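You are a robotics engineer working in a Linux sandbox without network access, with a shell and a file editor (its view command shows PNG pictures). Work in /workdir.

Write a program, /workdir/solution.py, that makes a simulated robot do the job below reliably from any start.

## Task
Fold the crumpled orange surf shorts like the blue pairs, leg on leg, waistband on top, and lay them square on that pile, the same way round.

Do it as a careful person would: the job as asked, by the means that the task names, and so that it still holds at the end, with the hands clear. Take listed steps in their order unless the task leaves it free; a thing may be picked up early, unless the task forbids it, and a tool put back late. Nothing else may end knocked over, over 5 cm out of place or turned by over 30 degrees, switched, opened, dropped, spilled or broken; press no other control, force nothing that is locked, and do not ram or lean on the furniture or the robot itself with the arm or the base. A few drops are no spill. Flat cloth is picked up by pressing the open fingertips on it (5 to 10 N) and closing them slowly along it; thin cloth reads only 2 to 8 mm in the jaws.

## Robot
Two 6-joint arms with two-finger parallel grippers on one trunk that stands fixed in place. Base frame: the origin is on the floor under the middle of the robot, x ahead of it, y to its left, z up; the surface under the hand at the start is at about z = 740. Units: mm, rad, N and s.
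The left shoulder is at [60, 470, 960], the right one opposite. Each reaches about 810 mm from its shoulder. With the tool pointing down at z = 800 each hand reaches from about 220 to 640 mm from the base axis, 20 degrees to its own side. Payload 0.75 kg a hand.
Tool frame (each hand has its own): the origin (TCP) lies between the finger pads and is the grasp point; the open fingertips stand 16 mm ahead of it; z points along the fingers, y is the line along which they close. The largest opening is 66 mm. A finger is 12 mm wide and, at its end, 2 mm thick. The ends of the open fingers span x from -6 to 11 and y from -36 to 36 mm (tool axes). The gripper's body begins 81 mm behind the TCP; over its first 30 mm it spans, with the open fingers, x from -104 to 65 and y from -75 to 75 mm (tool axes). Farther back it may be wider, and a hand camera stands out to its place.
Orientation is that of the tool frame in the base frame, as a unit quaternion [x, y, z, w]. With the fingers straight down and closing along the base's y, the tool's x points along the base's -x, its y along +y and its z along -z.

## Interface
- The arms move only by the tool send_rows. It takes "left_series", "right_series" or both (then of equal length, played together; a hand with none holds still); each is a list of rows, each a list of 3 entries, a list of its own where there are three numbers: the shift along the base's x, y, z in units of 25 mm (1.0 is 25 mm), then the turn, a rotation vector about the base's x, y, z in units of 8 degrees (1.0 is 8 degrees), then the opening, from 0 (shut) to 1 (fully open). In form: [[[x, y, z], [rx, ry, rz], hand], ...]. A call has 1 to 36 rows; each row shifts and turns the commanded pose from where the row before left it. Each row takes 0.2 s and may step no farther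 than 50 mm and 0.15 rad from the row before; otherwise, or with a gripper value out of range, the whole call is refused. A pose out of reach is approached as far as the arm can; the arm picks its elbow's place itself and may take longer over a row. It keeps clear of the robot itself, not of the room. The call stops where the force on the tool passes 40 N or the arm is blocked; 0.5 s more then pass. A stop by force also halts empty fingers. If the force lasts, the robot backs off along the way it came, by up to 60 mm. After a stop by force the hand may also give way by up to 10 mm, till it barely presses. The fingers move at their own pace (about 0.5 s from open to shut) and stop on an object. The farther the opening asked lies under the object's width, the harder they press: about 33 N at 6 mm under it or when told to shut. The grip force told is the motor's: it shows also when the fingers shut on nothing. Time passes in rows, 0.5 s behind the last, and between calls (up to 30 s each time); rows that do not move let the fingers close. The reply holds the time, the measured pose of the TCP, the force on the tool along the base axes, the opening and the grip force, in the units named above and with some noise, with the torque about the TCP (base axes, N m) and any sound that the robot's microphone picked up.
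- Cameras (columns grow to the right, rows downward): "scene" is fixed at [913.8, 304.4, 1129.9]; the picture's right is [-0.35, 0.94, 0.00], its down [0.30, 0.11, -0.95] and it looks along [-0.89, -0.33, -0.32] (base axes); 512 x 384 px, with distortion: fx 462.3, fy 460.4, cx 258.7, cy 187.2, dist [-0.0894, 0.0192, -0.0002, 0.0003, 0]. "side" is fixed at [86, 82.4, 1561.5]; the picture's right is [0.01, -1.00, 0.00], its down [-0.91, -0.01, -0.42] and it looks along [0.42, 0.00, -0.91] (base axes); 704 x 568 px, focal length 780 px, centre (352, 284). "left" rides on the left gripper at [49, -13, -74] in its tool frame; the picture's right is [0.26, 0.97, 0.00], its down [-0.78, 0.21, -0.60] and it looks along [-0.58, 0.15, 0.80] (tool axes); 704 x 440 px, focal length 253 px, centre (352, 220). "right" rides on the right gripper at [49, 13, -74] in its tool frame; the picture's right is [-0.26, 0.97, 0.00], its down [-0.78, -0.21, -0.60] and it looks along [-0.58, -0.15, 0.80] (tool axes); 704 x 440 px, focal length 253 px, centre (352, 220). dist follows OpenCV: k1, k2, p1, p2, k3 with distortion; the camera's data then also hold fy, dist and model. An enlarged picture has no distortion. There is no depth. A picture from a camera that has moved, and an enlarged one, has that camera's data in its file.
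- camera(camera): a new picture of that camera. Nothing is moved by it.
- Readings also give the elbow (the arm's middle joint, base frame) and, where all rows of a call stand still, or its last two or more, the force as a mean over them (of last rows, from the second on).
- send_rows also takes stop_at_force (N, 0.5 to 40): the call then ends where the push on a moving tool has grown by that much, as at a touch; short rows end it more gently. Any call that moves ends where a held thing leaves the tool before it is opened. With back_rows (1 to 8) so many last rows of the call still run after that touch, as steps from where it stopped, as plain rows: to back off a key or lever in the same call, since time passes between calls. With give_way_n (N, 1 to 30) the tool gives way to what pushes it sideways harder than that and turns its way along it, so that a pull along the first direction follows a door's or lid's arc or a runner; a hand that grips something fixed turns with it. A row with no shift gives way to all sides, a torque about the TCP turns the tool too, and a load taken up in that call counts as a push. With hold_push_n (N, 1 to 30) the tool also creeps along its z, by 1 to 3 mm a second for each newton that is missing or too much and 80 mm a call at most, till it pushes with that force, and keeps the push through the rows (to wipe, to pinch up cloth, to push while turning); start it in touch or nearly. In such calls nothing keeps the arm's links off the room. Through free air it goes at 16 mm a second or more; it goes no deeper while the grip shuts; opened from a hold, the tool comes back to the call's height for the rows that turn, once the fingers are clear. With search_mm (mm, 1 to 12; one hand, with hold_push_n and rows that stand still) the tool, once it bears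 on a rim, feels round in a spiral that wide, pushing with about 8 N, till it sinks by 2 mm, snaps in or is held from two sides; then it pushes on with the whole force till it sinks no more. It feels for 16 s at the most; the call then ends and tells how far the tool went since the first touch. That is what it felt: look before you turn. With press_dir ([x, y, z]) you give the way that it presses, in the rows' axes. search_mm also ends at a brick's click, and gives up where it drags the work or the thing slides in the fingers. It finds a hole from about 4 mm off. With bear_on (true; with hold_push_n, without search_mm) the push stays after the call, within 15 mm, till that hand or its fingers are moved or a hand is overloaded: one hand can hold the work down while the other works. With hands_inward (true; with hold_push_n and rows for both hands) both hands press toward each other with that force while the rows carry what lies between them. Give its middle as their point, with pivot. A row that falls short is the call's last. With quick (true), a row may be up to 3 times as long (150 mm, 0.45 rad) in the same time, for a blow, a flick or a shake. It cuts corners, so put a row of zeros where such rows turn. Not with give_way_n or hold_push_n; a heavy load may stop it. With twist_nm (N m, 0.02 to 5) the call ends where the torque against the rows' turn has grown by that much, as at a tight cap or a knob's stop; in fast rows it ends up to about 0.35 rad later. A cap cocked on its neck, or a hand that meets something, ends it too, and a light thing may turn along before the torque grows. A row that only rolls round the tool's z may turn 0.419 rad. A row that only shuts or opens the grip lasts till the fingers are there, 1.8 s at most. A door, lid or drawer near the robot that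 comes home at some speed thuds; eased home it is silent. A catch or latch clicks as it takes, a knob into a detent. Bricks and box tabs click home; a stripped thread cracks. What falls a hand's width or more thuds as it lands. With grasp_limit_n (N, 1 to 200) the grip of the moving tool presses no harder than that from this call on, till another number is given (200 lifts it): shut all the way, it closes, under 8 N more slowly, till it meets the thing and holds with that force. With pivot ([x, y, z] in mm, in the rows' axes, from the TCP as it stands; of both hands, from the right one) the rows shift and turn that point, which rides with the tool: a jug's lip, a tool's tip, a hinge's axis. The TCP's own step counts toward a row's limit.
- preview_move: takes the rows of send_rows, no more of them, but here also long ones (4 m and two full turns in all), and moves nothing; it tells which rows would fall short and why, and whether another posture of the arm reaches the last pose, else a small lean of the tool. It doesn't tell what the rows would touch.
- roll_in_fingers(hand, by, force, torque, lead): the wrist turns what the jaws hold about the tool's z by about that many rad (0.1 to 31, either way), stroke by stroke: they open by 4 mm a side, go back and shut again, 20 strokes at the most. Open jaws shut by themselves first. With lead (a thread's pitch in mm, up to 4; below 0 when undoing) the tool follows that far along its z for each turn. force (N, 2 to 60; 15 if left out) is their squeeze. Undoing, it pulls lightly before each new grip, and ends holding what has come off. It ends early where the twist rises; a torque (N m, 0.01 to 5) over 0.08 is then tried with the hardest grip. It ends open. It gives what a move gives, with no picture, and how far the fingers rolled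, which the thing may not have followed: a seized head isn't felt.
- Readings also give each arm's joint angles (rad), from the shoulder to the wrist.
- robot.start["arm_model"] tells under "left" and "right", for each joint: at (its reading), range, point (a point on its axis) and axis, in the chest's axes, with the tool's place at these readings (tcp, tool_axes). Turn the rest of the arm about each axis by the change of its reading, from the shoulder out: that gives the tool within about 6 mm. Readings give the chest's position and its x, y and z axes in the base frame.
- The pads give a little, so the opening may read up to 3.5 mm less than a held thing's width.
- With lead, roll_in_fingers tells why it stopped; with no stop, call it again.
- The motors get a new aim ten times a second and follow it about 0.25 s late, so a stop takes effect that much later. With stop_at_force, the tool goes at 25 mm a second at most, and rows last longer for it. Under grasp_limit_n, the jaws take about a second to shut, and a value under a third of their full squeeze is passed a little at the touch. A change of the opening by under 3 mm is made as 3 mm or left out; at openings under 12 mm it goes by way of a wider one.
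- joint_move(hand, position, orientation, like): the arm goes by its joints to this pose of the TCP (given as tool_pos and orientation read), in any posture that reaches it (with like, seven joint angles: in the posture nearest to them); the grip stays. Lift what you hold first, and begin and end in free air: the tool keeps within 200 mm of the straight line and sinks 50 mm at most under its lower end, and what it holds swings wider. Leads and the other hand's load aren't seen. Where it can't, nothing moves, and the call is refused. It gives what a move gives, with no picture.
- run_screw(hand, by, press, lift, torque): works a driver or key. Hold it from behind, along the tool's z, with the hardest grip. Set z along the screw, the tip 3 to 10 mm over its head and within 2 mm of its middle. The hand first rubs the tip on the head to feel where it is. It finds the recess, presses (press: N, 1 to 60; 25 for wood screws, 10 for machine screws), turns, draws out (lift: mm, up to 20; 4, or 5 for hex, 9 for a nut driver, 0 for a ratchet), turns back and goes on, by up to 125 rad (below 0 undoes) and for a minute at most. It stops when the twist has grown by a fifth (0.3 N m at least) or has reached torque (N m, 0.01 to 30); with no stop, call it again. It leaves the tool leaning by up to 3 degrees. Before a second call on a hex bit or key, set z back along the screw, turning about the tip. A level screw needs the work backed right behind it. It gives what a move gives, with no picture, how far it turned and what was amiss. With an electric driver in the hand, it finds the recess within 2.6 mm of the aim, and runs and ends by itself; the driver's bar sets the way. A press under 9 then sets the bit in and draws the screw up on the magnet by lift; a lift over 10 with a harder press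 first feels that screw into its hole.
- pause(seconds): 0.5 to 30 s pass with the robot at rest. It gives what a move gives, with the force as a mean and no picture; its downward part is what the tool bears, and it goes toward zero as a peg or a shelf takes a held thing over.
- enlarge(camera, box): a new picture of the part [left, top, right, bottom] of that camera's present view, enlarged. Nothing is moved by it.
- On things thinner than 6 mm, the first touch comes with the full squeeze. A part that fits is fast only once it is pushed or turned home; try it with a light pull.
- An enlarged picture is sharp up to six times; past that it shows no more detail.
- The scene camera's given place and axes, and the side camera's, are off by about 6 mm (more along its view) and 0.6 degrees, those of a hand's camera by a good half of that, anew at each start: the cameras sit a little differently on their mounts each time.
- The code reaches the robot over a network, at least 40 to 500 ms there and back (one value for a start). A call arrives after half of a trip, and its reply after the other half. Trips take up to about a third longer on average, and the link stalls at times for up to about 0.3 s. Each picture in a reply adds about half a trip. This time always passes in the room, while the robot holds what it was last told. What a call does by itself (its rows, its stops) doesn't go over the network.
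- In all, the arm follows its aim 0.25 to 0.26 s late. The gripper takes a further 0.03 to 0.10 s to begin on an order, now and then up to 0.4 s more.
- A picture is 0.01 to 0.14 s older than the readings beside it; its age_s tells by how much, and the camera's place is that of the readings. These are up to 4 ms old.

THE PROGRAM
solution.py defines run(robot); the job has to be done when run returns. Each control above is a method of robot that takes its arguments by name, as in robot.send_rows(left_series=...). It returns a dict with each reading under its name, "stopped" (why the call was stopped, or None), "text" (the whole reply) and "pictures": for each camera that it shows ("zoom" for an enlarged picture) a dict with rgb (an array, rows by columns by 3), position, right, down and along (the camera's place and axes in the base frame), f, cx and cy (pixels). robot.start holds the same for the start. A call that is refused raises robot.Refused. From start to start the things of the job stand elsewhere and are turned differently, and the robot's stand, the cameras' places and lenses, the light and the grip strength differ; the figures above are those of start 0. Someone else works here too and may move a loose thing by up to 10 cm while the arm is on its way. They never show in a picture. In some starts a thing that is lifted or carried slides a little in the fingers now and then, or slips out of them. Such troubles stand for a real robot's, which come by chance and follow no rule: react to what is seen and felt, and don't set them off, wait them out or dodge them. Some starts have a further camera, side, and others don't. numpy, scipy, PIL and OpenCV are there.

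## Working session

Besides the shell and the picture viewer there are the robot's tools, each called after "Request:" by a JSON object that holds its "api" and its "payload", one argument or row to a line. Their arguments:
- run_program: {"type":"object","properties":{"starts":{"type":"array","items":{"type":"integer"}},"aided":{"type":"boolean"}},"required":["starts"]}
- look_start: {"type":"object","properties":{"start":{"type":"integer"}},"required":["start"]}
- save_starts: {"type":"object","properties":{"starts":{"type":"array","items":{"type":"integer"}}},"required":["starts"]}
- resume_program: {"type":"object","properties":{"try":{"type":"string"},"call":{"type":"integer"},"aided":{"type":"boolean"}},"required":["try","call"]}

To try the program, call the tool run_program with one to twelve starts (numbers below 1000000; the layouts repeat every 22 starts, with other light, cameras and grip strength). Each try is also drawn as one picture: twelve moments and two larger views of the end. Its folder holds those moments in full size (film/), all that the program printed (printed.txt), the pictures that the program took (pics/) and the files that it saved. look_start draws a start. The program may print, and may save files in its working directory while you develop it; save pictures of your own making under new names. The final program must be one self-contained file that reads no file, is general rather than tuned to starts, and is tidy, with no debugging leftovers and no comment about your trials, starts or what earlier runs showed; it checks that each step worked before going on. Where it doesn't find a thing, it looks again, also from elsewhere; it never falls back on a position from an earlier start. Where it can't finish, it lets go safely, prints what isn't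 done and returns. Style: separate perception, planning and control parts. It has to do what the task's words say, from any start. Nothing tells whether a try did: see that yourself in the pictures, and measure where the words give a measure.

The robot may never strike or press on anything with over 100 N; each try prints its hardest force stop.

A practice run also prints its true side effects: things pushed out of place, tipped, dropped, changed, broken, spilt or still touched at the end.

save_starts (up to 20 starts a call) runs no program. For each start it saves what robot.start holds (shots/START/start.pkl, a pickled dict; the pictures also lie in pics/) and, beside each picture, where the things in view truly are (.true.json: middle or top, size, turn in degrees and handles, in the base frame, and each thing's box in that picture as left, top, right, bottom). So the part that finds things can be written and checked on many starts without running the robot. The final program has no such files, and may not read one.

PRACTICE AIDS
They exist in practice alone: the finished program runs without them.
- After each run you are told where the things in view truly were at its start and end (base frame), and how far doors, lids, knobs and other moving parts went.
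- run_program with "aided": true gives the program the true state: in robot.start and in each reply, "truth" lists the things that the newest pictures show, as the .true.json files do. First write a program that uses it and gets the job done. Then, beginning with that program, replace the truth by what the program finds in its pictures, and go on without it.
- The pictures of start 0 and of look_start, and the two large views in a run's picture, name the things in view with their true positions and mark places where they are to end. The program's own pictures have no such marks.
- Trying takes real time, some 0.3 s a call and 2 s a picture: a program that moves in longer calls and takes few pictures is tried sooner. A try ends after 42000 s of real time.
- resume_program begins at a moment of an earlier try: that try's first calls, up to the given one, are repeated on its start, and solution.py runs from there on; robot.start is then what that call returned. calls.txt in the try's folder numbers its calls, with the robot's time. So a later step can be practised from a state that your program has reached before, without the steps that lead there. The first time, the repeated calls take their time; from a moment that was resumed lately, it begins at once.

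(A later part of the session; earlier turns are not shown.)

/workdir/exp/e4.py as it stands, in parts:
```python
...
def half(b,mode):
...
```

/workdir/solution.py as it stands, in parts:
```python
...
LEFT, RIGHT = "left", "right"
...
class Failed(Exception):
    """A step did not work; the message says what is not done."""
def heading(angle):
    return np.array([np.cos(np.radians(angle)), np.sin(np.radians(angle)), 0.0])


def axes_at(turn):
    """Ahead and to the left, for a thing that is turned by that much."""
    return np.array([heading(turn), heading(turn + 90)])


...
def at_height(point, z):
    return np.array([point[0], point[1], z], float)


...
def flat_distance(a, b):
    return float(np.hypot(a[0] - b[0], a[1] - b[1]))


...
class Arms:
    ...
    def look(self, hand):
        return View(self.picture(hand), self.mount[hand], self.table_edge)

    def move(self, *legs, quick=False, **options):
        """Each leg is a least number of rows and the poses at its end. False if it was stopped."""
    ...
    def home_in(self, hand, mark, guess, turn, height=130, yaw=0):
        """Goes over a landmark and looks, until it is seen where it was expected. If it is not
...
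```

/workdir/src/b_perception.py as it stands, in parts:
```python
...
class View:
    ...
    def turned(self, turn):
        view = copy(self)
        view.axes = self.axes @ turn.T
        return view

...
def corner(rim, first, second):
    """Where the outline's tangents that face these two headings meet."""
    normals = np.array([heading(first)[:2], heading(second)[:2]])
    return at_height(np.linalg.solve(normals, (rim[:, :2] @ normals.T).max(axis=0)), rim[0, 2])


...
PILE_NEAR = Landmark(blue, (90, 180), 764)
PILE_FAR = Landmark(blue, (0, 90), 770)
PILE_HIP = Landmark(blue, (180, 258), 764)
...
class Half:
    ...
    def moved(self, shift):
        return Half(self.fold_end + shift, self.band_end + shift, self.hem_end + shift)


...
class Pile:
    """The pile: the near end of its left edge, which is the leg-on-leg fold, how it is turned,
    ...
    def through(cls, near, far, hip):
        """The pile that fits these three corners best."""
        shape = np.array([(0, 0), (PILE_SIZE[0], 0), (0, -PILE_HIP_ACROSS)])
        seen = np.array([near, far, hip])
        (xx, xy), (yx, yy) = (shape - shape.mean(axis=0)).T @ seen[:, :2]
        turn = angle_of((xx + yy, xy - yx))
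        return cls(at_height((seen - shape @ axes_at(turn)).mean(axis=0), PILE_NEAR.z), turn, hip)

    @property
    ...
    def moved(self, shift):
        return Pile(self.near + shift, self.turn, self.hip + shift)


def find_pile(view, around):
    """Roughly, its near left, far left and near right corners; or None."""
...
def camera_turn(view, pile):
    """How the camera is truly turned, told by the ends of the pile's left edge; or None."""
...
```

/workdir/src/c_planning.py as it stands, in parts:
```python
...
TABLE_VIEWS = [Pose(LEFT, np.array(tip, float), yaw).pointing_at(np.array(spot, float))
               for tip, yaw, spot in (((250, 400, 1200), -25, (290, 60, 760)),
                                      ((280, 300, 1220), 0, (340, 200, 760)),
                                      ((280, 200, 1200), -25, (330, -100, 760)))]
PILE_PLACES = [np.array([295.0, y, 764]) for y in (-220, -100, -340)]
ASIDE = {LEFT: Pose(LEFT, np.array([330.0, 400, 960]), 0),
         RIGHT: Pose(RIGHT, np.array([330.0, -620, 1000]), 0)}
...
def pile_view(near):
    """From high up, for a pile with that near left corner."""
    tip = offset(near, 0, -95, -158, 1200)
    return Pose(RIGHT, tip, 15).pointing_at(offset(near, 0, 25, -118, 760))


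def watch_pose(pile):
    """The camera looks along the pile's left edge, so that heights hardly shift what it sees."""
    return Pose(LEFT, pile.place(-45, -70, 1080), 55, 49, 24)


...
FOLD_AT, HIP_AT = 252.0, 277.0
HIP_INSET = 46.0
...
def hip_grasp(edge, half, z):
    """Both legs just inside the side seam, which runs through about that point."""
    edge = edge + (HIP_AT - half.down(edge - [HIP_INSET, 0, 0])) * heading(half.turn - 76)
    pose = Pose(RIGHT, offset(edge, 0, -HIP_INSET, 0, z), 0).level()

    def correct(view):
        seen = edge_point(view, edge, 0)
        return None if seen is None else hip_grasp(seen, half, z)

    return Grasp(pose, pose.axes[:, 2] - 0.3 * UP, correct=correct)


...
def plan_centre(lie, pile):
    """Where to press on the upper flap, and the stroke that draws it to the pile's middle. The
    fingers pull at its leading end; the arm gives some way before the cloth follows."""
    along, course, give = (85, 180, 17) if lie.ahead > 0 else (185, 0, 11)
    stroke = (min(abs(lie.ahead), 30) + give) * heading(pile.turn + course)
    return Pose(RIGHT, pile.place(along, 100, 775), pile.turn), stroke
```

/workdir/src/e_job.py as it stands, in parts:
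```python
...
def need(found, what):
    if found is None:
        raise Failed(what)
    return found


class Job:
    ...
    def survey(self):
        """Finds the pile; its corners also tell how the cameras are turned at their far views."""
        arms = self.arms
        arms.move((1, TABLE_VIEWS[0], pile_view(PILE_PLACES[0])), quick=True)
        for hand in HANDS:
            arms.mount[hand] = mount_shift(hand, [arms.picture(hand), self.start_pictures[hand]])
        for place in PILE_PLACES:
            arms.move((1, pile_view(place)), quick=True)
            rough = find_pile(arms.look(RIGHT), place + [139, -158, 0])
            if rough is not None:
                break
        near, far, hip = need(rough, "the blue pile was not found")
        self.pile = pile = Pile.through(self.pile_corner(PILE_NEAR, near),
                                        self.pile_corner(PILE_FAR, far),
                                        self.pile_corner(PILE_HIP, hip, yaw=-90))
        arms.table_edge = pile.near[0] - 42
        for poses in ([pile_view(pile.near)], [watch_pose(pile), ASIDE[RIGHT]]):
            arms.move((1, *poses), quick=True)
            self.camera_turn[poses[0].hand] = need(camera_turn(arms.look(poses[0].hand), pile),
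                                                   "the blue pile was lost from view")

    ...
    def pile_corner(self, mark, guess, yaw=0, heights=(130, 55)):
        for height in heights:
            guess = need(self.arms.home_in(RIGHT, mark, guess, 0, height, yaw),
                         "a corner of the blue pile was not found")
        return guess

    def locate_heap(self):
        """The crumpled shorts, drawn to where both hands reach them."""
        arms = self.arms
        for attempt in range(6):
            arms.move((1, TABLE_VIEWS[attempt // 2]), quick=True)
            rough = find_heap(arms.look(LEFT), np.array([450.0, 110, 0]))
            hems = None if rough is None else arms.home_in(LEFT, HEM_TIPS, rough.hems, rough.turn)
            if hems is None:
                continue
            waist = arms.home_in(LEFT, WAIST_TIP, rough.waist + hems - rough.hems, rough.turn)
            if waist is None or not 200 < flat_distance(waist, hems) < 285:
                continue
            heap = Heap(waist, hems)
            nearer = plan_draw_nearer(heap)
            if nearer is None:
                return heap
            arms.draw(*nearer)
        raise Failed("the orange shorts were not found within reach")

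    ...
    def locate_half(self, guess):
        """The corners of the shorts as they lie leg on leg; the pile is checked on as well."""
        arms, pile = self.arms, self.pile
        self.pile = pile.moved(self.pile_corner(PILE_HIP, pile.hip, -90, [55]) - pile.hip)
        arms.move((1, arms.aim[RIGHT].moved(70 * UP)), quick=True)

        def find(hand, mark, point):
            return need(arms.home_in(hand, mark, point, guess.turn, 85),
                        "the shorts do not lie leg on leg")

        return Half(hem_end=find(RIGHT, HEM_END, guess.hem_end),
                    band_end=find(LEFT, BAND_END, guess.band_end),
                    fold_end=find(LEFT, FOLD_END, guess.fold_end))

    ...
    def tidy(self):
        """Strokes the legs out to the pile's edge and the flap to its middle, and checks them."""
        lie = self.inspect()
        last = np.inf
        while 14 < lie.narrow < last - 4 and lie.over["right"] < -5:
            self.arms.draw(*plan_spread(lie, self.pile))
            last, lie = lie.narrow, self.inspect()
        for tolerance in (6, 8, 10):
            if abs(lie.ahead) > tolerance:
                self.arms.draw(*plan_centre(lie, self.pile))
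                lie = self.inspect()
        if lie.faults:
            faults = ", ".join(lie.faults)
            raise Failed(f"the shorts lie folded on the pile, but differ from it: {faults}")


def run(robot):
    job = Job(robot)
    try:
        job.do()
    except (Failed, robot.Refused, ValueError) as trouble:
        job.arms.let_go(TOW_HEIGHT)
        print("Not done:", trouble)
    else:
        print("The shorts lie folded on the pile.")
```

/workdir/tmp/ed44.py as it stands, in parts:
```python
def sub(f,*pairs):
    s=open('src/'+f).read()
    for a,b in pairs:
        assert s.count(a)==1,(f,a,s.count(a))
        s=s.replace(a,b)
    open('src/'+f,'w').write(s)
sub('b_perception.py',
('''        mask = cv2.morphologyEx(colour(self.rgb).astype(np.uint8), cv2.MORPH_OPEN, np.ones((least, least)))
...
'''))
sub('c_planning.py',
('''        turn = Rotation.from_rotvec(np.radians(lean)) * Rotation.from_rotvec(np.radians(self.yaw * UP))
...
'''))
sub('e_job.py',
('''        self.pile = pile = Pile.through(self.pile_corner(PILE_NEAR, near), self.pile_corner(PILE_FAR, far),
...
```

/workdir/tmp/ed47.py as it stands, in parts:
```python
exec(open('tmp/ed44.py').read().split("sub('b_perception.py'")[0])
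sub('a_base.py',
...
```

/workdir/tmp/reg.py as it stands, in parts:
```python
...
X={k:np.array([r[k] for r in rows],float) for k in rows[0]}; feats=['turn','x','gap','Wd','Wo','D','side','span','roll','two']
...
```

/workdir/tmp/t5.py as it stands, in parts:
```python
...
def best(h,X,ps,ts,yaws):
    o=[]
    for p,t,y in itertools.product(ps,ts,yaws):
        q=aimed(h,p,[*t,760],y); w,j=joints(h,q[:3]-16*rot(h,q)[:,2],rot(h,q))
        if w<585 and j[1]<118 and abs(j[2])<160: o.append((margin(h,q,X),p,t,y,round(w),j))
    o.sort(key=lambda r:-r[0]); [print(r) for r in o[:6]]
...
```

```bash
cd /workdir; python tmp/reg.py | sed -n 8,42p; cat >> tmp/reg.py <<'E'
print(np.corrcoef([X[k] for k in ('Wd','turn','side','D','width','WN','length','plen','hems','skew')]).round(2))
o=np.argsort(X['Wd'])
for k in ('Wd','turn','width','WN','length','skew','hems'): print(k.ljust(7),' '.join('%3.0f'%v for v in X[k][o]))
E
python tmp/reg.py | tail -17; grep -h "half t" runs/043_start{123,88,89,90}/printed.txt runs/042_start{84,87,79}/printed.txt | cut -c1-150
```

```text
WN mean -6.6 sd 6.5
   5.9 ('x',) [-0.13]
   5.9 ('two',) [-6.09]
   6.1 ('turn',) [0.91]
   5.2 ('x', 'two') [-0.13 -6.16]
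   5.4 ('x', 'Wo') [-0.19  0.83]
   5.5 ('turn', 'two') [ 0.83 -5.72]
length mean -3.0 sd 12.5
   12.3 ('roll',) [-1.04]
   12.4 ('Wo',) [-0.38]
   12.5 ('x',) [-0.04]
   12.0 ('side', 'roll') [-0.22 -1.71]
   12.0 ('D', 'roll') [-0.26 -1.75]
   12.1 ('turn', 'roll') [ 0.96 -1.52]
plen mean -1.3 sd 10.5
   9.2 ('side',) [-0.4]
   9.2 ('turn',) [2.08]
   9.4 ('Wd',) [0.69]
   8.8 ('side', 'roll') [-0.54 -1.34]
   8.9 ('D', 'side') [ 0.41 -0.7 ]
   8.9 ('Wd', 'side') [ 0.39 -0.28]
hems mean 218.9 sd 13.5
   13.1 ('Wd',) [-0.47]
   13.2 ('roll',) [1.25]
   13.3 ('turn',) [-1.08]
   12.3 ('turn', 'roll') [-2.15  2.34]
   12.7 ('Wd', 'roll') [-0.54  1.48]
   12.8 ('turn', 'D') [-2.21 -0.42]
skew mean 11.4 sd 9.8
   8.7 ('Wd',) [-0.62]
   8.8 ('Wo',) [1.3]
   9.2 ('x',) [0.15]
   8.2 ('Wd', 'Wo') [-0.49  1.  ]
   8.2 ('Wd', 'two') [-0.67 -6.95]
   8.4 ('Wo', 'side') [1.24 0.21]
[[ 1.    0.72 -0.59 -0.09  0.7   0.27  0.06  0.46 -0.25 -0.45]
 [ 0.72  1.   -0.88 -0.63  0.56  0.35  0.05  0.49 -0.2  -0.34]
 [-0.59 -0.88  1.    0.85 -0.42 -0.28 -0.05 -0.49  0.07  0.31]
 [-0.09 -0.63  0.85  1.   -0.09 -0.16 -0.02 -0.31 -0.08  0.13]
 [ 0.7   0.56 -0.42 -0.09  1.    0.16  0.39  0.67 -0.57 -0.56]
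 [ 0.27  0.35 -0.28 -0.16  0.16  1.   -0.04  0.18 -0.01  0.25]
 [ 0.06  0.05 -0.05 -0.02  0.39 -0.04  1.    0.74 -0.38 -0.13]
 [ 0.46  0.49 -0.49 -0.31  0.67  0.18  0.74  1.   -0.47 -0.24]
 [-0.25 -0.2   0.07 -0.08 -0.57 -0.01 -0.38 -0.47  1.    0.18]
 [-0.45 -0.34  0.31  0.13 -0.56  0.25 -0.13 -0.24  0.18  1.  ]]
Wd      -19 -15 -11 -11 -10  -9  -9  -8  -8  -6  -6  -6  -5  -5  -4  -4  -3  -3  -3  -3  -3  -2  -2  -2  -1  -1   0   1   1   1   2   2   3   3   4   6   6   7   7   7   8   9   9  10  16
turn    -10  -7  -8  -6  -5  -5 -11  -5  -5  -6  -5  -3  -4  -5  -2  -4  -4  -4  -5  -5  -3  -5  -2  -4  -2  -3  -1  -3  -5  -5  -2  -4  -3  -3  -1  -5  -2  -0  -2  -5  -5  -0  -4  -2   4
width   -39 -18 -24 -30 -15 -21 -20  -7 -28   1   4  -7 -10 -10 -15   2  -9   3  -6  -5 -10  -4 -19  -1 -16  -8 -16 -16  -6 -13  -7 -16   2 -12  -3  -7   7   5  -0  -3  -5  -1   4   1  12
WN      -18 -14   1 -20  -1 -10 -21 -10  -7 -17  -9   2  -8  -5  -1  -2  -3  -9  -6   0   6 -16   0 -12  -7 -11  -5  -1 -16  -2  -7  -4   3  -2 -10 -16 -10  -3  -1  -2  -2  -5  -1  -4 -12
length  -18  17   4 -23 -22  -9 -17  12  -7  12  13  -2 -26 -12 -16   3  -3   4  -2  13 -22  21  -4   5 -15  -5  -4 -12  -8  -5  18   9  15  -8   2   2   6  11  -9 -16 -26  -2   5   2 -16
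skew     18  34  30  13  27  14  25  12  18  -1  -3   8  15  14  18   8  12  -5   1  13  28  14  17   5   5   2  12  18   1   9   5  24  31  13   3   2  -5   9  15  -5  14   5   7   6   2
hems    218 222 213 246 219 233 220 213 232 200 196 226 241 210 224 211 228 198 216 211 216 207 232 224 250 226 217 216 228 229 223 208 214 236 217 235 198 217 213 223 225 226 214 203 177
 half t114 turn -10 x 358 gap 360 W -19 196 O 481 307 side 513 | err N -27 22 W 5 28 O 482 268 , 454 284 dW 27 top 816; roll -4.0; pinch lean 6 3.2/33
 half t96 turn -4 x 288 gap 389 W -3 187 O 461 294 side 476 | err N -18 11 W 7 8 O 454 281 , 465 265 dW 16 top 806; roll -1.3; pinch lean 1 5.0/9 7.6/
 half t106 turn -4 x 295 gap 383 W -3 181 O 473 301 side 491 | err N -14 9 W -1 10 O 469 285 , 458 270 dW 13 top 800; roll -1.8; pinch lean 2 8.2/31 7
 half t110 turn -5 x 298 gap 381 W -6 183 O 471 300 side 491 | err N -5 5 W 5 8 O 463 284 , 457 282 dW 14 top 813; roll -4.7; pinch lean 5 7.3/30 8.0/
 half t107 turn -6 x 300 gap 386 W -11 183 O 476 303 side 502 | err N -19 17 W -4 28 O 491 262 , 472 271 dW 22 top 802; roll 2.3; pinch lean 2 4.7/6 8
 half t120 turn -8 x 289 gap 383 W -11 183 O 483 308 side 510 | err N -28 14 W -5 17 O 476 287 , 455 300 dW 27 top 802; roll -4.7; pinch lean 5 7.3/12
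 half t110 turn -8 x 345 gap 376 W -14 192 O 478 305 side 505 | err N -21 16 W 5 26 O 479 262 , 456 285 dW 21 top 812; roll -3.6; pinch lean 14 0.0/18
 half t169 turn -11 x 373 gap 378 W -9 188 O 495 315 side 520 | err N -20 25 W 4 30 O 492 295 , 445 296 dW 32 top 795; roll -4.2; pinch lean 13 6.1/4 
```

```bash
cd /workdir; cat > tmp/ed49.py <<'E'
exec(open('tmp/ed44.py').read().split("sub('b_perception.py'")[0])
sub('b_perception.py',
('''        """The pile that fits these three corners best."""
''','''        """The pile that fits these three corners best; None if they are not of its shape."""
'''),
('''        return cls(at_height((seen - shape @ axes_at(turn)).mean(axis=0), PILE_NEAR.z), turn, hip)
''','''        origins = seen - shape @ axes_at(turn)
        origin = at_height(origins.mean(axis=0), PILE_NEAR.z)
        fits = all(flat_distance(origin, other) < 25 for other in origins)
        return cls(origin, turn, hip) if fits else None
'''))
sub('c_planning.py',
('''    """Both legs just inside the side seam, which runs through about that point."""
    edge = edge + (HIP_AT - half.down(edge - [HIP_INSET, 0, 0])) * heading(half.turn - 76)
''','''    """Both legs just inside the side seam, which runs through about that point. Where the
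    waistband slants up from the fold they are taken lower, or the shorts would fold narrower."""
    down = HIP_AT - 0.7 * np.clip(half.down(half.band_end), -18, 12)
    edge = edge + (down - half.down(edge - [HIP_INSET, 0, 0])) * heading(half.turn - 76)
'''),
('(185, 0, 11)','(185, -10, 11)'))
s=open('src/e_job.py').read()
a=s.index('        for place in PILE_PLACES:'); b=s.index('    def locate_heap')
s=s[:a]+'''        for place in 2 * PILE_PLACES:
            arms.move((1, TABLE_VIEWS[0], pile_view(place)), quick=True)
            self.pile = pile = self.locate_pile(place)
            if pile is None:
                continue
            arms.table_edge = pile.near[0] - 42
            for poses in ([pile_view(pile.near)], [watch_pose(pile), ASIDE[RIGHT]]):
                arms.move((1, *poses), quick=True)
                self.camera_turn[poses[0].hand] = camera_turn(arms.look(poses[0].hand), pile)
            if all(turn is not None for turn in self.camera_turn.values()):
                return
        raise Failed("the blue pile was not found")

    def locate_pile(self, place):
        """Roughly from high up, and then corner by corner."""
        corners = find_pile(self.arms.look(RIGHT), place + [139, -158, 0])
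        if corners is None:
            return None
        for i, (mark, yaw) in enumerate(((PILE_NEAR, 0), (PILE_FAR, 0), (PILE_HIP, -90))):
            for height in (130, 55):
                corners[i] = self.arms.home_in(RIGHT, mark, corners[i], 0, height, yaw)
                if corners[i] is None:
                    return None
        return Pile.through(*corners)

    def far_view(self, hand):
        return self.arms.look(hand).turned(self.camera_turn[hand])

'''+s[b:]
open('src/e_job.py','w').write(s)
sub('e_job.py',
('''        self.pile = pile.moved(self.pile_corner(PILE_HIP, pile.hip, -90, [55]) - pile.hip)
''','''        hip = need(arms.home_in(RIGHT, PILE_HIP, pile.hip, 0, 55, -90), "the blue pile was lost")
        self.pile = pile.moved(hip - pile.hip)
'''),
('''        for tolerance in (6, 8, 10):
            if abs(lie.ahead) > tolerance:
''','''        for tolerance in (6, 8, 10):
            if not -tolerance - 4 < lie.ahead < tolerance:
'''),
('''def run(robot):
''','''def run(robot):
    """Does the job; where it cannot, the hands let go and what is not done is printed."""
'''))
E
python tmp/ed49.py; python mk3.py; awk 'length>100{print FILENAME": "FNR": "length": "$0}' solution.py; python dry5.py 22 13 9; python - <<'E'
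import re,glob,numpy as np
r=[]
for f in glob.glob('/workdir/runs/0[34]*_start*/printed.txt'):
    e=re.search(r'pile \S+ \S+ err (\S+) (\S+), (\S+) (\S+), (\S+) (-?\d+)',open(f).read())
    if e: e=np.array(e.groups(),float).reshape(3,2); r.append(np.linalg.norm(e[2]-e[0]))
print(len(r),np.sort(r)[-8:])
E
python mk3.py exp/v1.py 0; python dry5.py 22; mkdir -p tmp/src_049; cp src/*.py tmp/src_049/
```

```text
== start 22
Not done: the shorts lie folded on the pile, but differ from it: near edge by 18 mm, far edge by -32 mm, left edge by 19 mm
cpu 12.2

== start 13
Not done: the shorts lie folded on the pile, but differ from it: near edge by 17 mm, far edge by -33 mm, left edge by 19 mm
cpu 13.4

== start 9
Not done: the shorts lie folded on the pile, but differ from it: near edge by 18 mm, far edge by -32 mm, left edge by 19 mm
cpu 12.7
96 [27.80287755 28.28427125 28.31960452 28.42534081 29.         29.69848481
 30.41381265 30.88689042]

== start 22
variant 0; pile 294 -254 err 3 6, 3 -2, -4 12; waist True 5.6/0; pinch lean 10 5.6/0 5.6/0; wipe z 762; draw 0 59; 
 half t85 turn -1 x 289 gap 409 W 1 186 O 456 290 side 466 | err N -22 66 W 475 156 O 167 -286 , 167 -286 dW 0 top 825; roll 0.0; pinch lean 0 5.6/0 5.6/0; span 186 5.6/0 5.6/0; laid 5.6/0; 
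g 234 114 K 64 -3 t47 N 236 -187 L292; g 210 150 K 54 16 t41 N 245 -150 L240; g 198 195 K 47 56 t39 N 244 -104 L192; g 161 217 K 35 58 t30 N 257 -71 L144; g 114 218 K 24 39 t18 N 270 -42 L92; g 65 211 K 16 19 t6 N 277 -9 L40; g 43 202 K 15 7 t-0 N 279 7 L12; g 36 209 K 8 13 t-0 N 272 14 L4; 
 over 18 -32 19 -18 hems 191 true 12 -12 22 -20 off | O 183 297, O 183 297, W 263 168, W 263 168, N 266 -17 top 825 t 134.10000000000002; draw -3 -26; 
 over 18 -32 19 -18 hems 191 true 12 -12 22 -20 off | O 183 297, O 183 297, W 263 168, W 263 168, N 266 -17 top 825 t 141.70000000000002; draw 35 -7; 
 over 18 -32 19 -18 hems 191 true 12 -12 22 -20 off | O 183 297, O 183 297, W 263 168, W 263 168, N 266 -17 top 825 t 148.5; draw 35 -7; 
 over 18 -32 19 -18 hems 191 true 12 -12 22 -20 off | O 183 297, O 183 297, W 263 168, W 263 168, N 266 -17 top 825 t 155.3; draw 35 -7; 
 over 18 -32 19 -18 hems 191 true 12 -12 22 -20 off | O 183 297, O 183 297, W 263 168, W 263 168, N 266 -17 top 825 t 162.10000000000002; LET GO; Not done: the shorts lie folded on the pile, but differ from it: near edge by 18 mm, far edge by -32 mm, left edge by 19 mm
cpu 11.9
```

```bash
cd /workdir; python - <<'E'
import re,glob,numpy as np
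r=[]
for f in glob.glob('/workdir/runs/04*_start*/printed.txt'):
    e=re.search(r'pile \S+ \S+ err (\S+) (\S+), (\S+) (\S+), (\S+) (-?\d+)',open(f).read())
    if e: e=np.array(e.groups(),float).reshape(3,2); r.append(np.linalg.norm(e[2]-e[0]-[e[1,1]-e[0,1],0]))
print(len(r),np.sort(r)[-8:].round(),np.sqrt(np.mean(np.square(r))))
E
```

```text
48 [12. 12. 12. 13. 13. 13. 13. 13.] 8.88350531415762
```

Request:
{"api": "run_program", "payload": {
  "starts": [242,245,248,251,255,259,260,261,262,263,277,279],
  "aided": true
}}

```text
start 242: the program ran to its end; ended at 148 s after 124 calls; force stops 0; side effects: none; picture: runs/049_start242/film.png
truly, at the start (base frame, mm): orange surf shorts middle [443.0, 123.0, 767.0], its own corners (two of the hem, then the upper outer ends) [[492.0, 92.0, 741.0], [467.0, 214.0, 741.0], [479.0, 158.0, 753.0], [531.0, 136.0, 741.0]], the middle of its top edge [446.0, 265.0, 773.0], 24% lying open; folded blue shorts middle [436.0, -410.0, 764.0], turned -89.0 degrees; folded blue shorts middle [428.0, -413.0, 748.0], turned -91.0 degrees
truly, at the end (base frame, mm): orange surf shorts middle [420.0, -386.0, 783.0], its own corners (two of the hem, then the upper outer ends) [[459.0, -555.0, 786.0], [465.0, -555.0, 788.0], [566.0, -450.0, 775.0], [557.0, -436.0, 812.0]], the middle of its top edge [569.0, -263.0, 792.0], 29% lying open
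variant 0; pile 294 -254 err 0 0, 0 -0, 0 2; waist True 4.8/9; pinch lean 6 4.2/27 6.2/10; wipe z 762; draw 0 56; 
 half t87 turn -5 x 294 gap 386 W -4 185 O 468 298 side 485 | err N -13 10 W 5 9 O 467 284 , 465 264 dW 13 top 799; roll -1.3; pinch lean 1 8.8/24 7.7/26; span 195 8.1/22 7.7/26; laid 7.3/25; 
g 236 110 K 71 -18 t48 N 241 -209 L304; g 200 133 K 55 -28 t39 N 257 -191 L264; g 185 179 K 55 8 t37 N 255 -140 L212; g 175 226 K 45 58 t37 N 242 -91 L156; g 125 238 K 34 50 t24 N 270 -57 L108; g 75 229 K 28 29 t14 N 286 -33 L60; g 39 219 K 22 16 t6 N 283 -12 L28; g 18 214 K 17 10 t2 N 272 3 L8; 
 over 13 -11 7 -16 hems 196 true 19 -8 -1 -15 off | O 161 298, O 169 290, W 267 199, W 251 182, N 270 14 top 818 t 134.5; draw -2 -24; 
 over 12 -11 7 -14 hems 189 true 19 -8 -2 -14 off | O 159 303, O 165 303, W 268 199, W 251 183, N 270 15 top 817 t 141.8; draw 22 -4; 
 over 10 -7 5 -13 hems 188 true 6 -3 -3 -14 OK | O 159 303, O 165 303, W 268 200, W 260 186, N 275 13 top 821 t 148.3; The shorts lie folded on the pile.

start 245: the program ran to its end; ended at 206 s after 127 calls; force stops 0; side effects: none; picture: runs/049_start245/film.png
truly, at the start (base frame, mm): orange surf shorts middle [474.0, 66.0, 767.0], its own corners (two of the hem, then the upper outer ends) [[513.0, 24.0, 741.0], [522.0, 148.0, 741.0], [519.0, 90.0, 753.0], [562.0, 54.0, 741.0]], the middle of its top edge [516.0, 203.0, 773.0], 24% lying open; folded blue shorts middle [436.0, -360.0, 764.0], turned -89.0 degrees; folded blue shorts middle [428.0, -363.0, 748.0], turned -91.0 degrees
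truly, at the end (base frame, mm): orange surf shorts middle [407.0, -350.0, 783.0], its own corners (two of the hem, then the upper outer ends) [[434.0, -514.0, 786.0], [450.0, -507.0, 789.0], [566.0, -399.0, 778.0], [558.0, -399.0, 806.0]], the middle of its top edge [562.0, -223.0, 791.0], 30% lying open
variant 0; pile 294 -204 err -1 4, -1 12, 8 -10; waist True 6.1/7; pinch lean 16 6.1/6 5.7/22; wipe z 762; draw 0 61; 
 half t119 turn -5 x 308 gap 385 W -6 181 O 457 291 side 476 | err N -10 8 W 2 11 O 462 262 , 470 265 dW 14 top 807; roll 1.7; pinch lean 2 3.8/12 8.0/22; span 191 3.8/12 6.8/19; laid 6.8/19; 
g 233 102 K 39 -24 t51 N 203 -226 L332; g 223 142 K 38 -5 t48 N 211 -196 L296; g 214 194 K 33 50 t49 N 204 -144 L256; g 214 240 K 34 107 t51 N 196 -96 L236; g 191 274 K 26 127 t46 N 209 -63 L184; g 141 276 K 13 105 t35 N 237 -50 L140; g 92 267 K 2 79 t23 N 258 -31 L92; g 44 247 K -4 49 t12 N 263 -9 L44; g 22 237 K -7 35 t7 N 260 2 L24; g 7 226 K -7 25 t2 N 263 13 L4; 
 over 20 -13 -9 -1 hems 173 true 22 -10 -17 -6 off | O 134 311, O 150 305, W 268 199, W 253 194, N 262 24 top 817 t 186.9; draw 27 -4; 
 over 18 -8 -9 -1 hems 172 true 21 -10 -15 -6 off | O 134 311, O 150 305, W 268 199, W 258 198, N 266 23 top 814 t 195.0; draw 24 -3; 
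 over 17 -5 -8 -1 hems 170 true 21 -10 -13 -6 off | O 134 311, O 150 305, W 268 199, W 260 199, N 267 23 top 814 t 203.1; LET GO; Not done: the shorts lie folded on the pile, but differ from it: near edge by 17 mm

start 248: the program ran to its end; ended at 161 s after 123 calls; force stops 0; side effects: none; picture: runs/049_start248/film.png
truly, at the start (base frame, mm): orange surf shorts middle [447.0, 39.0, 767.0], its own corners (two of the hem, then the upper outer ends) [[496.0, 9.0, 741.0], [471.0, 130.0, 741.0], [483.0, 74.0, 753.0], [535.0, 52.0, 741.0]], the middle of its top edge [449.0, 181.0, 773.0], 24% lying open
truly, at the end (base frame, mm): orange surf shorts middle [421.0, -397.0, 783.0], its own corners (two of the hem, then the upper outer ends) [[468.0, -559.0, 776.0], [463.0, -544.0, 794.0], [581.0, -443.0, 779.0], [559.0, -445.0, 811.0]], the middle of its top edge [569.0, -269.0, 805.0], 29% lying open
variant 0; pile 294 -254 err -6 1, -7 13, 9 -6; waist True 4.6/17; pinch lean 0 4.4/33 4.4/33; wipe z 762; 
 half t104 turn -6 x 292 gap 369 W -12 184 O 463 295 side 488 | err N -19 12 W -1 29 O 470 261 , 451 256 dW 27 top 813; roll 2.4; pinch lean 2 4.4/9 8.1/23; span 199 4.0/8 7.3/20; laid 7.0/20; 
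g 237 111 K 49 -21 t51 N 202 -212 L328; g 224 149 K 41 -2 t49 N 208 -190 L292; g 214 196 K 40 44 t48 N 206 -143 L248; g 215 242 K 43 95 t49 N 209 -93 L204; g 164 259 K 30 83 t35 N 238 -65 L152; g 115 255 K 19 59 t23 N 264 -47 L104; g 66 242 K 14 34 t11 N 280 -17 L48; g 40 232 K 13 20 t5 N 277 -3 L20; g 24 225 K 13 12 t1 N 276 8 L4; 
 over -5 1 -1 -11 hems 202 true -3 5 -13 -9 OK | O 168 308, O 164 293, W 283 194, W 261 196, N 274 20 top 817 t 160.4; The shorts lie folded on the pile.

start 251: the program ran to its end; ended at 186 s after 129 calls; force stops 0; side effects: none; picture: runs/049_start251/film.png
truly, at the start (base frame, mm): orange surf shorts middle [478.0, 160.0, 767.0], its own corners (two of the hem, then the upper outer ends) [[530.0, 135.0, 741.0], [491.0, 253.0, 741.0], [510.0, 199.0, 753.0], [564.0, 183.0, 741.0]], the middle of its top edge [465.0, 302.0, 774.0], 24% lying open; folded blue shorts middle [436.0, -310.0, 764.0], turned -89.0 degrees; folded blue shorts middle [428.0, -313.0, 748.0], turned -91.0 degrees
truly, at the end (base frame, mm): orange surf shorts middle [425.0, -290.0, 783.0], its own corners (two of the hem, then the upper outer ends) [[459.0, -453.0, 783.0], [504.0, -433.0, 774.0], [571.0, -348.0, 779.0], [566.0, -341.0, 810.0]], the middle of its top edge [577.0, -169.0, 794.0], 30% lying open
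variant 0; pile 294 -154 err 3 5, 3 3, -0 1; draw -0 -93; waist True 4.8/24; pinch lean 2 4.8/24 4.1/25; wipe z 762; draw 0 43; 
 half t126 turn -5 x 291 gap 389 W 1 183 O 473 301 side 487 | err N -7 14 W 3 9 O 455 280 , 479 268 dW 10 top 807; roll -0.5; pinch lean 10 6.5/21 6.8/21; span 178 4.8/17 6.5/21; laid 6.5/20; 
g 227 102 K 43 -8 t54 N 191 -211 L348; g 242 148 K 52 32 t56 N 193 -181 L296; g 247 200 K 60 84 t57 N 198 -131 L260; g 222 233 K 55 91 t49 N 221 -99 L212; g 173 244 K 42 72 t36 N 249 -75 L160; g 122 243 K 33 49 t23 N 272 -52 L108; g 74 231 K 28 26 t11 N 290 -26 L56; g 43 221 K 25 13 t4 N 286 -5 L24; g 25 219 K 21 11 t1 N 279 6 L8; 
 over 1 5 -3 -9 hems 214 true 3 5 -4 -16 OK | O 160 301, O 205 282, W 273 198, W 268 191, N 282 19 top 817 t 185.8; The shorts lie folded on the pile.

start 255: the program ran to its end; ended at 192 s after 133 calls; force stops 0; side effects: none; picture: runs/049_start255/film.png
truly, at the start (base frame, mm): orange surf shorts middle [498.0, 135.0, 767.0], its own corners (two of the hem, then the upper outer ends) [[531.0, 88.0, 741.0], [556.0, 210.0, 741.0], [545.0, 153.0, 753.0], [584.0, 112.0, 741.0]], the middle of its top edge [557.0, 265.0, 774.0], 24% lying open; folded blue shorts middle [486.0, -360.0, 764.0], turned -89.0 degrees; folded blue shorts middle [478.0, -363.0, 748.0], turned -91.0 degrees
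truly, at the end (base frame, mm): orange surf shorts middle [468.0, -340.0, 784.0], its own corners (two of the hem, then the upper outer ends) [[530.0, -492.0, 773.0], [538.0, -503.0, 783.0], [588.0, -385.0, 773.0], [602.0, -404.0, 804.0]], the middle of its top edge [613.0, -223.0, 800.0], 29% lying open
variant 0; pile 344 -204 err 3 -0, 3 -4, -1 -10; draw -21 -161; waist True 7.6/2; pinch lean 0 7.6/3 5.0/24; wipe z 762; 
 half t119 turn -9 x 350 gap 368 W -16 194 O 488 311 side 517 | err N -24 16 W 6 27 O 489 287 , 451 269 dW 31 top 806; roll -4.3; pinch lean 5 6.9/12 7.3/23; span 195 4.0/4 6.9/21; laid 6.6/20; 
g 236 107 K 62 -14 t47 N 240 -202 L304; g 202 133 K 53 -22 t36 N 265 -178 L260; g 181 171 K 56 4 t31 N 277 -130 L196; g 144 191 K 48 7 t23 N 285 -91 L144; g 110 218 K 31 27 t18 N 280 -53 L96; g 67 227 K 17 27 t10 N 282 -20 L48; g 40 219 K 13 15 t5 N 275 -6 L24; g 24 217 K 9 11 t1 N 269 8 L4; 
 over 4 -12 2 -24 hems 215 true 9 -9 -4 -23 OK | O 182 287, O 188 288, W 240 182, W 255 203, N 269 21 top 810 t 175.2; draw -3 -31; 
 over 5 -10 1 -15 hems 208 true 5 -9 -5 -17 OK | O 181 290, O 188 300, W 240 184, W 254 204, N 269 23 top 812 t 183.4; draw -2 -23; 
 over 6 -11 2 -14 hems 210 true 6 -9 -5 -16 OK | O 181 290, O 189 301, W 241 184, W 254 204, N 268 23 top 812 t 191.6; The shorts lie folded on the pile.

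start 259: the program ran to its end; ended at 175 s after 127 calls; force stops 0; side effects: none; picture: runs/049_start259/film.png
truly, at the start (base frame, mm): orange surf shorts middle [437.0, 127.0, 767.0], its own corners (two of the hem, then the upper outer ends) [[483.0, 91.0, 741.0], [472.0, 215.0, 741.0], [477.0, 157.0, 753.0], [526.0, 129.0, 741.0]], the middle of its top edge [457.0, 268.0, 773.0], 24% lying open; folded blue shorts middle [436.0, -310.0, 764.0], turned -89.0 degrees; folded blue shorts middle [428.0, -313.0, 748.0], turned -91.0 degrees
truly, at the end (base frame, mm): orange surf shorts middle [416.0, -284.0, 782.0], its own corners (two of the hem, then the upper outer ends) [[439.0, -456.0, 773.0], [441.0, -465.0, 782.0], [579.0, -334.0, 780.0], [555.0, -333.0, 807.0]], the middle of its top edge [571.0, -160.0, 793.0], 31% lying open
variant 0; pile 294 -154 err 2 -3, 2 -6, -2 -9; waist True 5.1/32; pinch lean 22 5.1/32 6.5/12; wipe z 762; draw 0 63; 
 half t103 turn -5 x 303 gap 385 W -12 187 O 459 293 side 483 | err N -8 -0 W 9 7 O 458 273 , 447 274 dW 20 top 816; roll -2.9; pinch lean 14 6.2/5 8.6/18; span 196 3.5/32 8.4/17; laid 8.4/16; 
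g 236 114 K 63 -1 t54 N 219 -216 L312; g 225 153 K 62 28 t52 N 226 -183 L268; g 219 197 K 60 70 t50 N 229 -132 L228; g 184 228 K 52 78 t41 N 254 -96 L180; g 134 231 K 38 57 t28 N 282 -74 L128; g 85 222 K 30 32 t17 N 299 -50 L80; g 42 211 K 22 12 t7 N 310 -23 L44; g 24 214 K 12 15 t5 N 300 -12 L24; g 6 209 K 6 10 t2 N 287 1 L8; 
 over 19 -4 6 -18 hems 172 true 25 4 -1 -14 off | O 140 303, O 140 300, W 282 185, W 252 184, N 275 14 top 813 t 158.3; draw -2 -26; 
 over 18 -4 5 -4 hems 167 true 24 4 -1 -3 off | O 139 305, O 141 314, W 282 185, W 252 184, N 275 15 top 813 t 166.2; draw 21 -4; 
 over 17 -6 5 -5 hems 168 true 23 4 -2 -3 off | O 139 305, O 141 314, W 282 185, W 258 184, N 277 11 top 813 t 173.5; LET GO; Not done: the shorts lie folded on the pile, but differ from it: near edge by 17 mm

start 260: the program ran to its end; ended at 204 s after 135 calls; force stops 0; side effects: none; picture: runs/049_start260/film.png
truly, at the start (base frame, mm): orange surf shorts middle [476.0, 23.0, 767.0], its own corners (two of the hem, then the upper outer ends) [[518.0, -17.0, 741.0], [519.0, 108.0, 741.0], [519.0, 50.0, 753.0], [565.0, 17.0, 741.0]], the middle of its top edge [509.0, 162.0, 773.0], 24% lying open
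truly, at the end (base frame, mm): orange surf shorts middle [422.0, -395.0, 783.0], its own corners (two of the hem, then the upper outer ends) [[450.0, -537.0, 780.0], [487.0, -546.0, 781.0], [571.0, -454.0, 774.0], [559.0, -455.0, 809.0]], the middle of its top edge [569.0, -275.0, 796.0], 29% lying open
variant 0; pile 294 -254 err -4 3, -4 13, 8 -6; waist True 5.2/7; pinch lean 0 5.2/6 4.2/33; wipe z 762; draw 0 50; 
 half t123 turn -5 x 309 gap 383 W -4 185 O 455 290 side 470 | err N -11 11 W 1 18 O 460 246 , 482 229 dW 4 top 803; roll 2.1; pinch lean 2 4.9/6 7.3/28; span 188 4.2/4 6.6/26; laid 6.6/25; 
g 229 100 K 54 -30 t50 N 213 -217 L324; g 225 146 K 49 -8 t46 N 220 -186 L292; g 208 184 K 46 16 t42 N 229 -146 L232; g 192 230 K 42 62 t41 N 227 -97 L180; g 150 248 K 35 62 t30 N 249 -62 L136; g 101 245 K 26 45 t19 N 271 -38 L84; g 54 229 K 20 29 t9 N 275 -12 L36; g 32 220 K 17 22 t4 N 270 3 L16; g 21 215 K 15 18 t2 N 269 9 L4; 
 over 6 -3 -2 -24 hems 209 true 3 -3 -11 -38 off | O 153 276, O 188 279, W 275 194, W 264 195, N 273 16 top 815 t 185.2; draw -1 -31; 
 over 5 -1 -2 -17 hems 212 true 4 -3 -12 -29 off | O 153 282, O 191 288, W 275 196, W 264 197, N 272 18 top 816 t 193.7; draw -1 -25; 
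 over 9 -6 -4 -15 hems 208 true 8 -4 -13 -23 OK | O 151 285, O 188 294, W 273 204, W 261 205, N 274 25 top 817 t 202.9; The shorts lie folded on the pile.

start 261: the program ran to its end; ended at 179 s after 132 calls; force stops 0; side effects: none; picture: runs/049_start261/film.png
truly, at the start (base frame, mm): orange surf shorts middle [452.0, 200.0, 767.0], its own corners (two of the hem, then the upper outer ends) [[504.0, 173.0, 741.0], [469.0, 293.0, 741.0], [486.0, 237.0, 753.0], [539.0, 219.0, 741.0]], the middle of its top edge [445.0, 342.0, 773.0], 24% lying open; folded blue shorts middle [436.0, -310.0, 764.0], turned -89.0 degrees; folded blue shorts middle [428.0, -313.0, 748.0], turned -91.0 degrees
truly, at the end (base frame, mm): orange surf shorts middle [418.0, -296.0, 783.0], its own corners (two of the hem, then the upper outer ends) [[427.0, -450.0, 779.0], [470.0, -446.0, 785.0], [574.0, -343.0, 776.0], [568.0, -340.0, 811.0]], the middle of its top edge [570.0, -166.0, 799.0], 31% lying open
variant 0; pile 294 -154 err 3 8, 3 10, 6 -3; draw 2 -119; waist True 4.8/33; pinch lean 8 4.8/32 3.7/33; wipe z 762; draw 0 57; 
 half t119 turn -3 x 290 gap 387 W -2 183 O 466 297 side 482 | err N -4 6 W 4 8 O 452 264 , 477 252 dW 12 top 806; roll 0.8; pinch lean 14 8.5/30 8.5/33; span 189 7.1/25 6.5/27; laid 6.1/26; 
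g 229 104 K 45 -24 t52 N 203 -225 L332; g 227 146 K 41 8 t52 N 201 -197 L296; g 230 195 K 50 63 t55 N 196 -145 L276; g 228 237 K 52 106 t56 N 193 -102 L248; g 196 266 K 40 117 t48 N 213 -73 L192; g 147 269 K 25 93 t35 N 240 -58 L140; g 97 261 K 17 67 t23 N 269 -42 L96; g 49 243 K 13 37 t11 N 282 -17 L44; g 27 230 K 13 24 t6 N 279 -5 L24; g 12 221 K 13 15 t2 N 278 4 L8; 
 over 19 8 -3 0 hems 194 true 22 -1 -8 -20 off | O 128 297, O 171 294, W 276 193, W 270 190, N 276 16 top 818 t 176.6; LET GO; Not done: the shorts lie folded on the pile, but differ from it: near edge by 19 mm, length by 26 mm

start 262: the program ran to its end; ended at 190 s after 128 calls; force stops 0; side effects: none; picture: runs/049_start262/film.png
truly, at the start (base frame, mm): orange surf shorts middle [452.0, 207.0, 767.0], its own corners (two of the hem, then the upper outer ends) [[488.0, 163.0, 741.0], [503.0, 286.0, 741.0], [497.0, 229.0, 753.0], [539.0, 191.0, 741.0]], the middle of its top edge [500.0, 341.0, 773.0], 24% lying open; folded blue shorts middle [436.0, -310.0, 764.0], turned -89.0 degrees; folded blue shorts middle [428.0, -313.0, 748.0], turned -91.0 degrees
truly, at the end (base frame, mm): orange surf shorts middle [414.0, -290.0, 783.0], its own corners (two of the hem, then the upper outer ends) [[446.0, -449.0, 781.0], [478.0, -437.0, 778.0], [565.0, -345.0, 779.0], [559.0, -338.0, 812.0]], the middle of its top edge [567.0, -164.0, 799.0], 31% lying open
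variant 0; pile 294 -154 err 2 -1, 2 0, 4 -7; draw 11 -192; waist True 4.2/33; pinch lean 0 4.2/33 3.4/33; wipe z 762; draw 0 59; 
 half t130 turn -2 x 279 gap 385 W -2 184 O 468 298 side 484 | err N -8 4 W 2 7 O 451 273 , 472 256 dW 9 top 818; roll -0.9; pinch lean 12 9.6/32 7.4/30; span 194 4.5/33 7.0/28; laid 6.8/27; 
g 235 110 K 51 -1 t51 N 217 -203 L312; g 224 148 K 45 26 t49 N 218 -172 L276; g 227 199 K 52 83 t52 N 212 -120 L244; g 206 235 K 45 107 t47 N 223 -82 L196; g 157 245 K 30 89 t34 N 249 -62 L148; g 107 238 K 17 57 t22 N 271 -46 L96; g 60 225 K 11 28 t10 N 285 -22 L44; g 37 219 K 8 17 t5 N 280 -8 L24; g 19 214 K 5 10 t1 N 272 6 L4; 
 over 8 -2 -1 -7 hems 200 true 14 -5 -11 -20 OK | O 147 297, O 179 285, W 267 195, W 262 188, N 273 14 top 819 t 189.5; The shorts lie folded on the pile.

start 263: the program ran to its end; ended at 150 s after 132 calls; force stops 0; side effects: none; picture: runs/049_start263/film.png
truly, at the start (base frame, mm): orange surf shorts middle [482.0, 81.0, 767.0], its own corners (two of the hem, then the upper outer ends) [[515.0, 34.0, 741.0], [541.0, 155.0, 741.0], [529.0, 99.0, 753.0], [568.0, 58.0, 741.0]], the middle of its top edge [542.0, 210.0, 773.0], 24% lying open; folded blue shorts middle [436.0, -360.0, 764.0], turned -89.0 degrees; folded blue shorts middle [428.0, -363.0, 748.0], turned -91.0 degrees
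truly, at the end (base frame, mm): orange surf shorts middle [419.0, -349.0, 784.0], its own corners (two of the hem, then the upper outer ends) [[445.0, -505.0, 785.0], [494.0, -496.0, 785.0], [565.0, -397.0, 775.0], [570.0, -384.0, 813.0]], the middle of its top edge [564.0, -208.0, 795.0], 31% lying open
variant 0; pile 294 -204 err 7 2, 7 -8, -6 -9; draw 0 -89; waist True 3.9/22; pinch lean 0 3.9/22 3.7/22; wipe z 762; draw 0 62; 
 half t104 turn -5 x 286 gap 386 W -1 183 O 485 309 side 503 | err N -5 6 W -3 8 O 444 278 , 479 260 dW 13 top 808; roll -4.3; pinch lean 4 9.0/22 11.7/22; span 197 8.7/22 6.9/11; laid 6.7/11; 
g 240 108 K 60 -5 t48 N 242 -207 L312; g 200 128 K 52 -24 t38 N 268 -190 L264; g 177 164 K 45 -11 t30 N 279 -148 L212; g 152 198 K 39 9 t25 N 283 -105 L160; g 116 222 K 29 17 t17 N 287 -64 L108; g 72 233 K 17 13 t9 N 290 -29 L60; g 44 243 K 6 18 t5 N 275 -7 L24; g 26 237 K 4 12 t1 N 271 5 L8; 
 over 4 7 -0 1 hems 217 true 8 -5 -8 -14 OK | O 145 303, O 195 294, W 267 197, W 273 184, N 270 8 top 819 t 150.0; The shorts lie folded on the pile.

start 277: the program ran to its end; ended at 166 s after 140 calls; force stops 0; side effects: none; picture: runs/049_start277/film.png
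truly, at the start (base frame, mm): orange surf shorts middle [498.0, 135.0, 767.0], its own corners (two of the hem, then the upper outer ends) [[531.0, 88.0, 741.0], [556.0, 210.0, 741.0], [545.0, 153.0, 753.0], [584.0, 112.0, 741.0]], the middle of its top edge [557.0, 265.0, 774.0], 24% lying open; folded blue shorts middle [486.0, -360.0, 764.0], turned -89.0 degrees; folded blue shorts middle [478.0, -363.0, 748.0], turned -91.0 degrees
truly, at the end (base frame, mm): orange surf shorts middle [473.0, -335.0, 784.0], its own corners (two of the hem, then the upper outer ends) [[496.0, -489.0, 780.0], [507.0, -497.0, 783.0], [624.0, -366.0, 776.0], [616.0, -393.0, 799.0]], the middle of its top edge [608.0, -213.0, 809.0], 29% lying open
variant 0; pile 344 -204 err 5 1, 5 -2, 0 -8; draw -21 -161; waist True 4.4/26; pinch lean 0 4.4/25 5.1/19; wipe z 762; 
 half t100 turn -6 x 359 gap 365 W -11 192 O 476 303 side 499 | err N -24 25 W 5 30 O 456 257 , 451 256 dW 27 top 801; roll -3.7; pinch lean 13 4.8/28 10.3/26; span 195 4.6/28 7.3/16; laid 6.8/16; 
g 238 106 K 68 -20 t50 N 229 -211 L312; g 211 136 K 55 -8 t45 N 240 -189 L268; g 202 186 K 50 43 t45 N 228 -136 L228; g 193 227 K 42 76 t42 N 229 -91 L176; g 147 243 K 33 66 t30 N 255 -61 L132; g 94 239 K 26 44 t19 N 274 -40 L80; g 48 225 K 19 21 t8 N 280 -14 L32; g 24 218 K 19 11 t3 N 272 -1 L12; g 18 216 K 17 9 t1 N 271 3 L4; 
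 over 23 -13 6 -14 hems 190 true 24 -4 -10 -21 off | O 147 288, O 158 296, W 274 167, W 248 198, N 257 23 top 814 t 146.8; draw 28 -5; 
 over 18 -9 8 -12 hems 191 true 21 -3 -11 -21 off | O 147 288, O 158 296, W 275 167, W 261 198, N 260 18 top 814 t 153.2; draw 24 -4; 
 over 16 -12 8 -12 hems 192 true 21 -3 -11 -21 off | O 147 288, O 158 296, W 275 167, W 263 197, N 261 17 top 814 t 159.6; draw 25 -4; 
 over 13 -5 9 -12 hems 189 true 17 -1 -7 -21 off | O 147 288, O 158 296, W 277 167, W 268 194, N 264 14 top 815 t 166.1; The shorts lie folded on the pile.

start 279: the program ran to its end; ended at 153 s after 119 calls; force stops 0; side effects: none; picture: runs/049_start279/film.png
truly, at the start (base frame, mm): orange surf shorts middle [465.0, 72.0, 767.0], its own corners (two of the hem, then the upper outer ends) [[511.0, 37.0, 741.0], [497.0, 160.0, 741.0], [504.0, 103.0, 753.0], [554.0, 77.0, 741.0]], the middle of its top edge [481.0, 213.0, 773.0], 24% lying open; folded blue shorts middle [436.0, -410.0, 764.0], turned -89.0 degrees; folded blue shorts middle [428.0, -413.0, 748.0], turned -91.0 degrees
truly, at the end (base frame, mm): orange surf shorts middle [429.0, -398.0, 784.0], its own corners (two of the hem, then the upper outer ends) [[519.0, -549.0, 768.0], [532.0, -542.0, 780.0], [554.0, -462.0, 781.0], [535.0, -451.0, 820.0]], the middle of its top edge [552.0, -291.0, 799.0], 28% lying open
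variant 0; pile 294 -254 err 6 -2, 6 -5, 1 -7; waist True 4.6/22; pinch lean 0 4.6/22 6.3/13; wipe z 762; draw 0 53; 
 half t88 turn -5 x 297 gap 386 W 9 184 O 476 303 side 482 | err N -17 20 W 0 11 O 472 281 , 476 260 dW 17 top 804; roll -3.6; pinch lean 4 7.3/13 8.8/23; span 200 3.4/24 6.7/17; laid 6.7/17; 
g 241 102 K 59 -12 t49 N 210 -186 L316; g 236 144 K 63 -1 t43 N 227 -154 L276; g 200 172 K 66 -9 t31 N 258 -123 L212; g 163 191 K 74 -14 t18 N 289 -82 L152; g 115 185 K 77 -36 t3 N 299 -47 L96; g 78 202 K 67 -23 t-2 N 293 -15 L56; g 58 222 K 44 -2 t-1 N 271 4 L24; g 45 236 K 29 13 t-1 N 259 18 L4; 
 over -20 -8 1 -23 hems 255 true -17 -11 -7 -25 off | O 218 292, O 230 277, W 254 211, W 255 199, N 265 33 top 821 t 137.2; draw -3 -31; 
 over -22 -8 -0 -22 hems 249 true -16 -11 -8 -19 OK | O 220 298, O 233 291, W 256 212, W 255 201, N 265 34 top 821 t 144.8; draw -24 -0; 
 over -12 -23 -2 -22 hems 248 true -5 -20 -7 -19 OK | O 220 298, O 233 291, W 256 212, W 237 200, N 257 41 top 826 t 150.9; LET GO; Not done: the shorts lie folded on the pile, but differ from it: length by -35 mm
```

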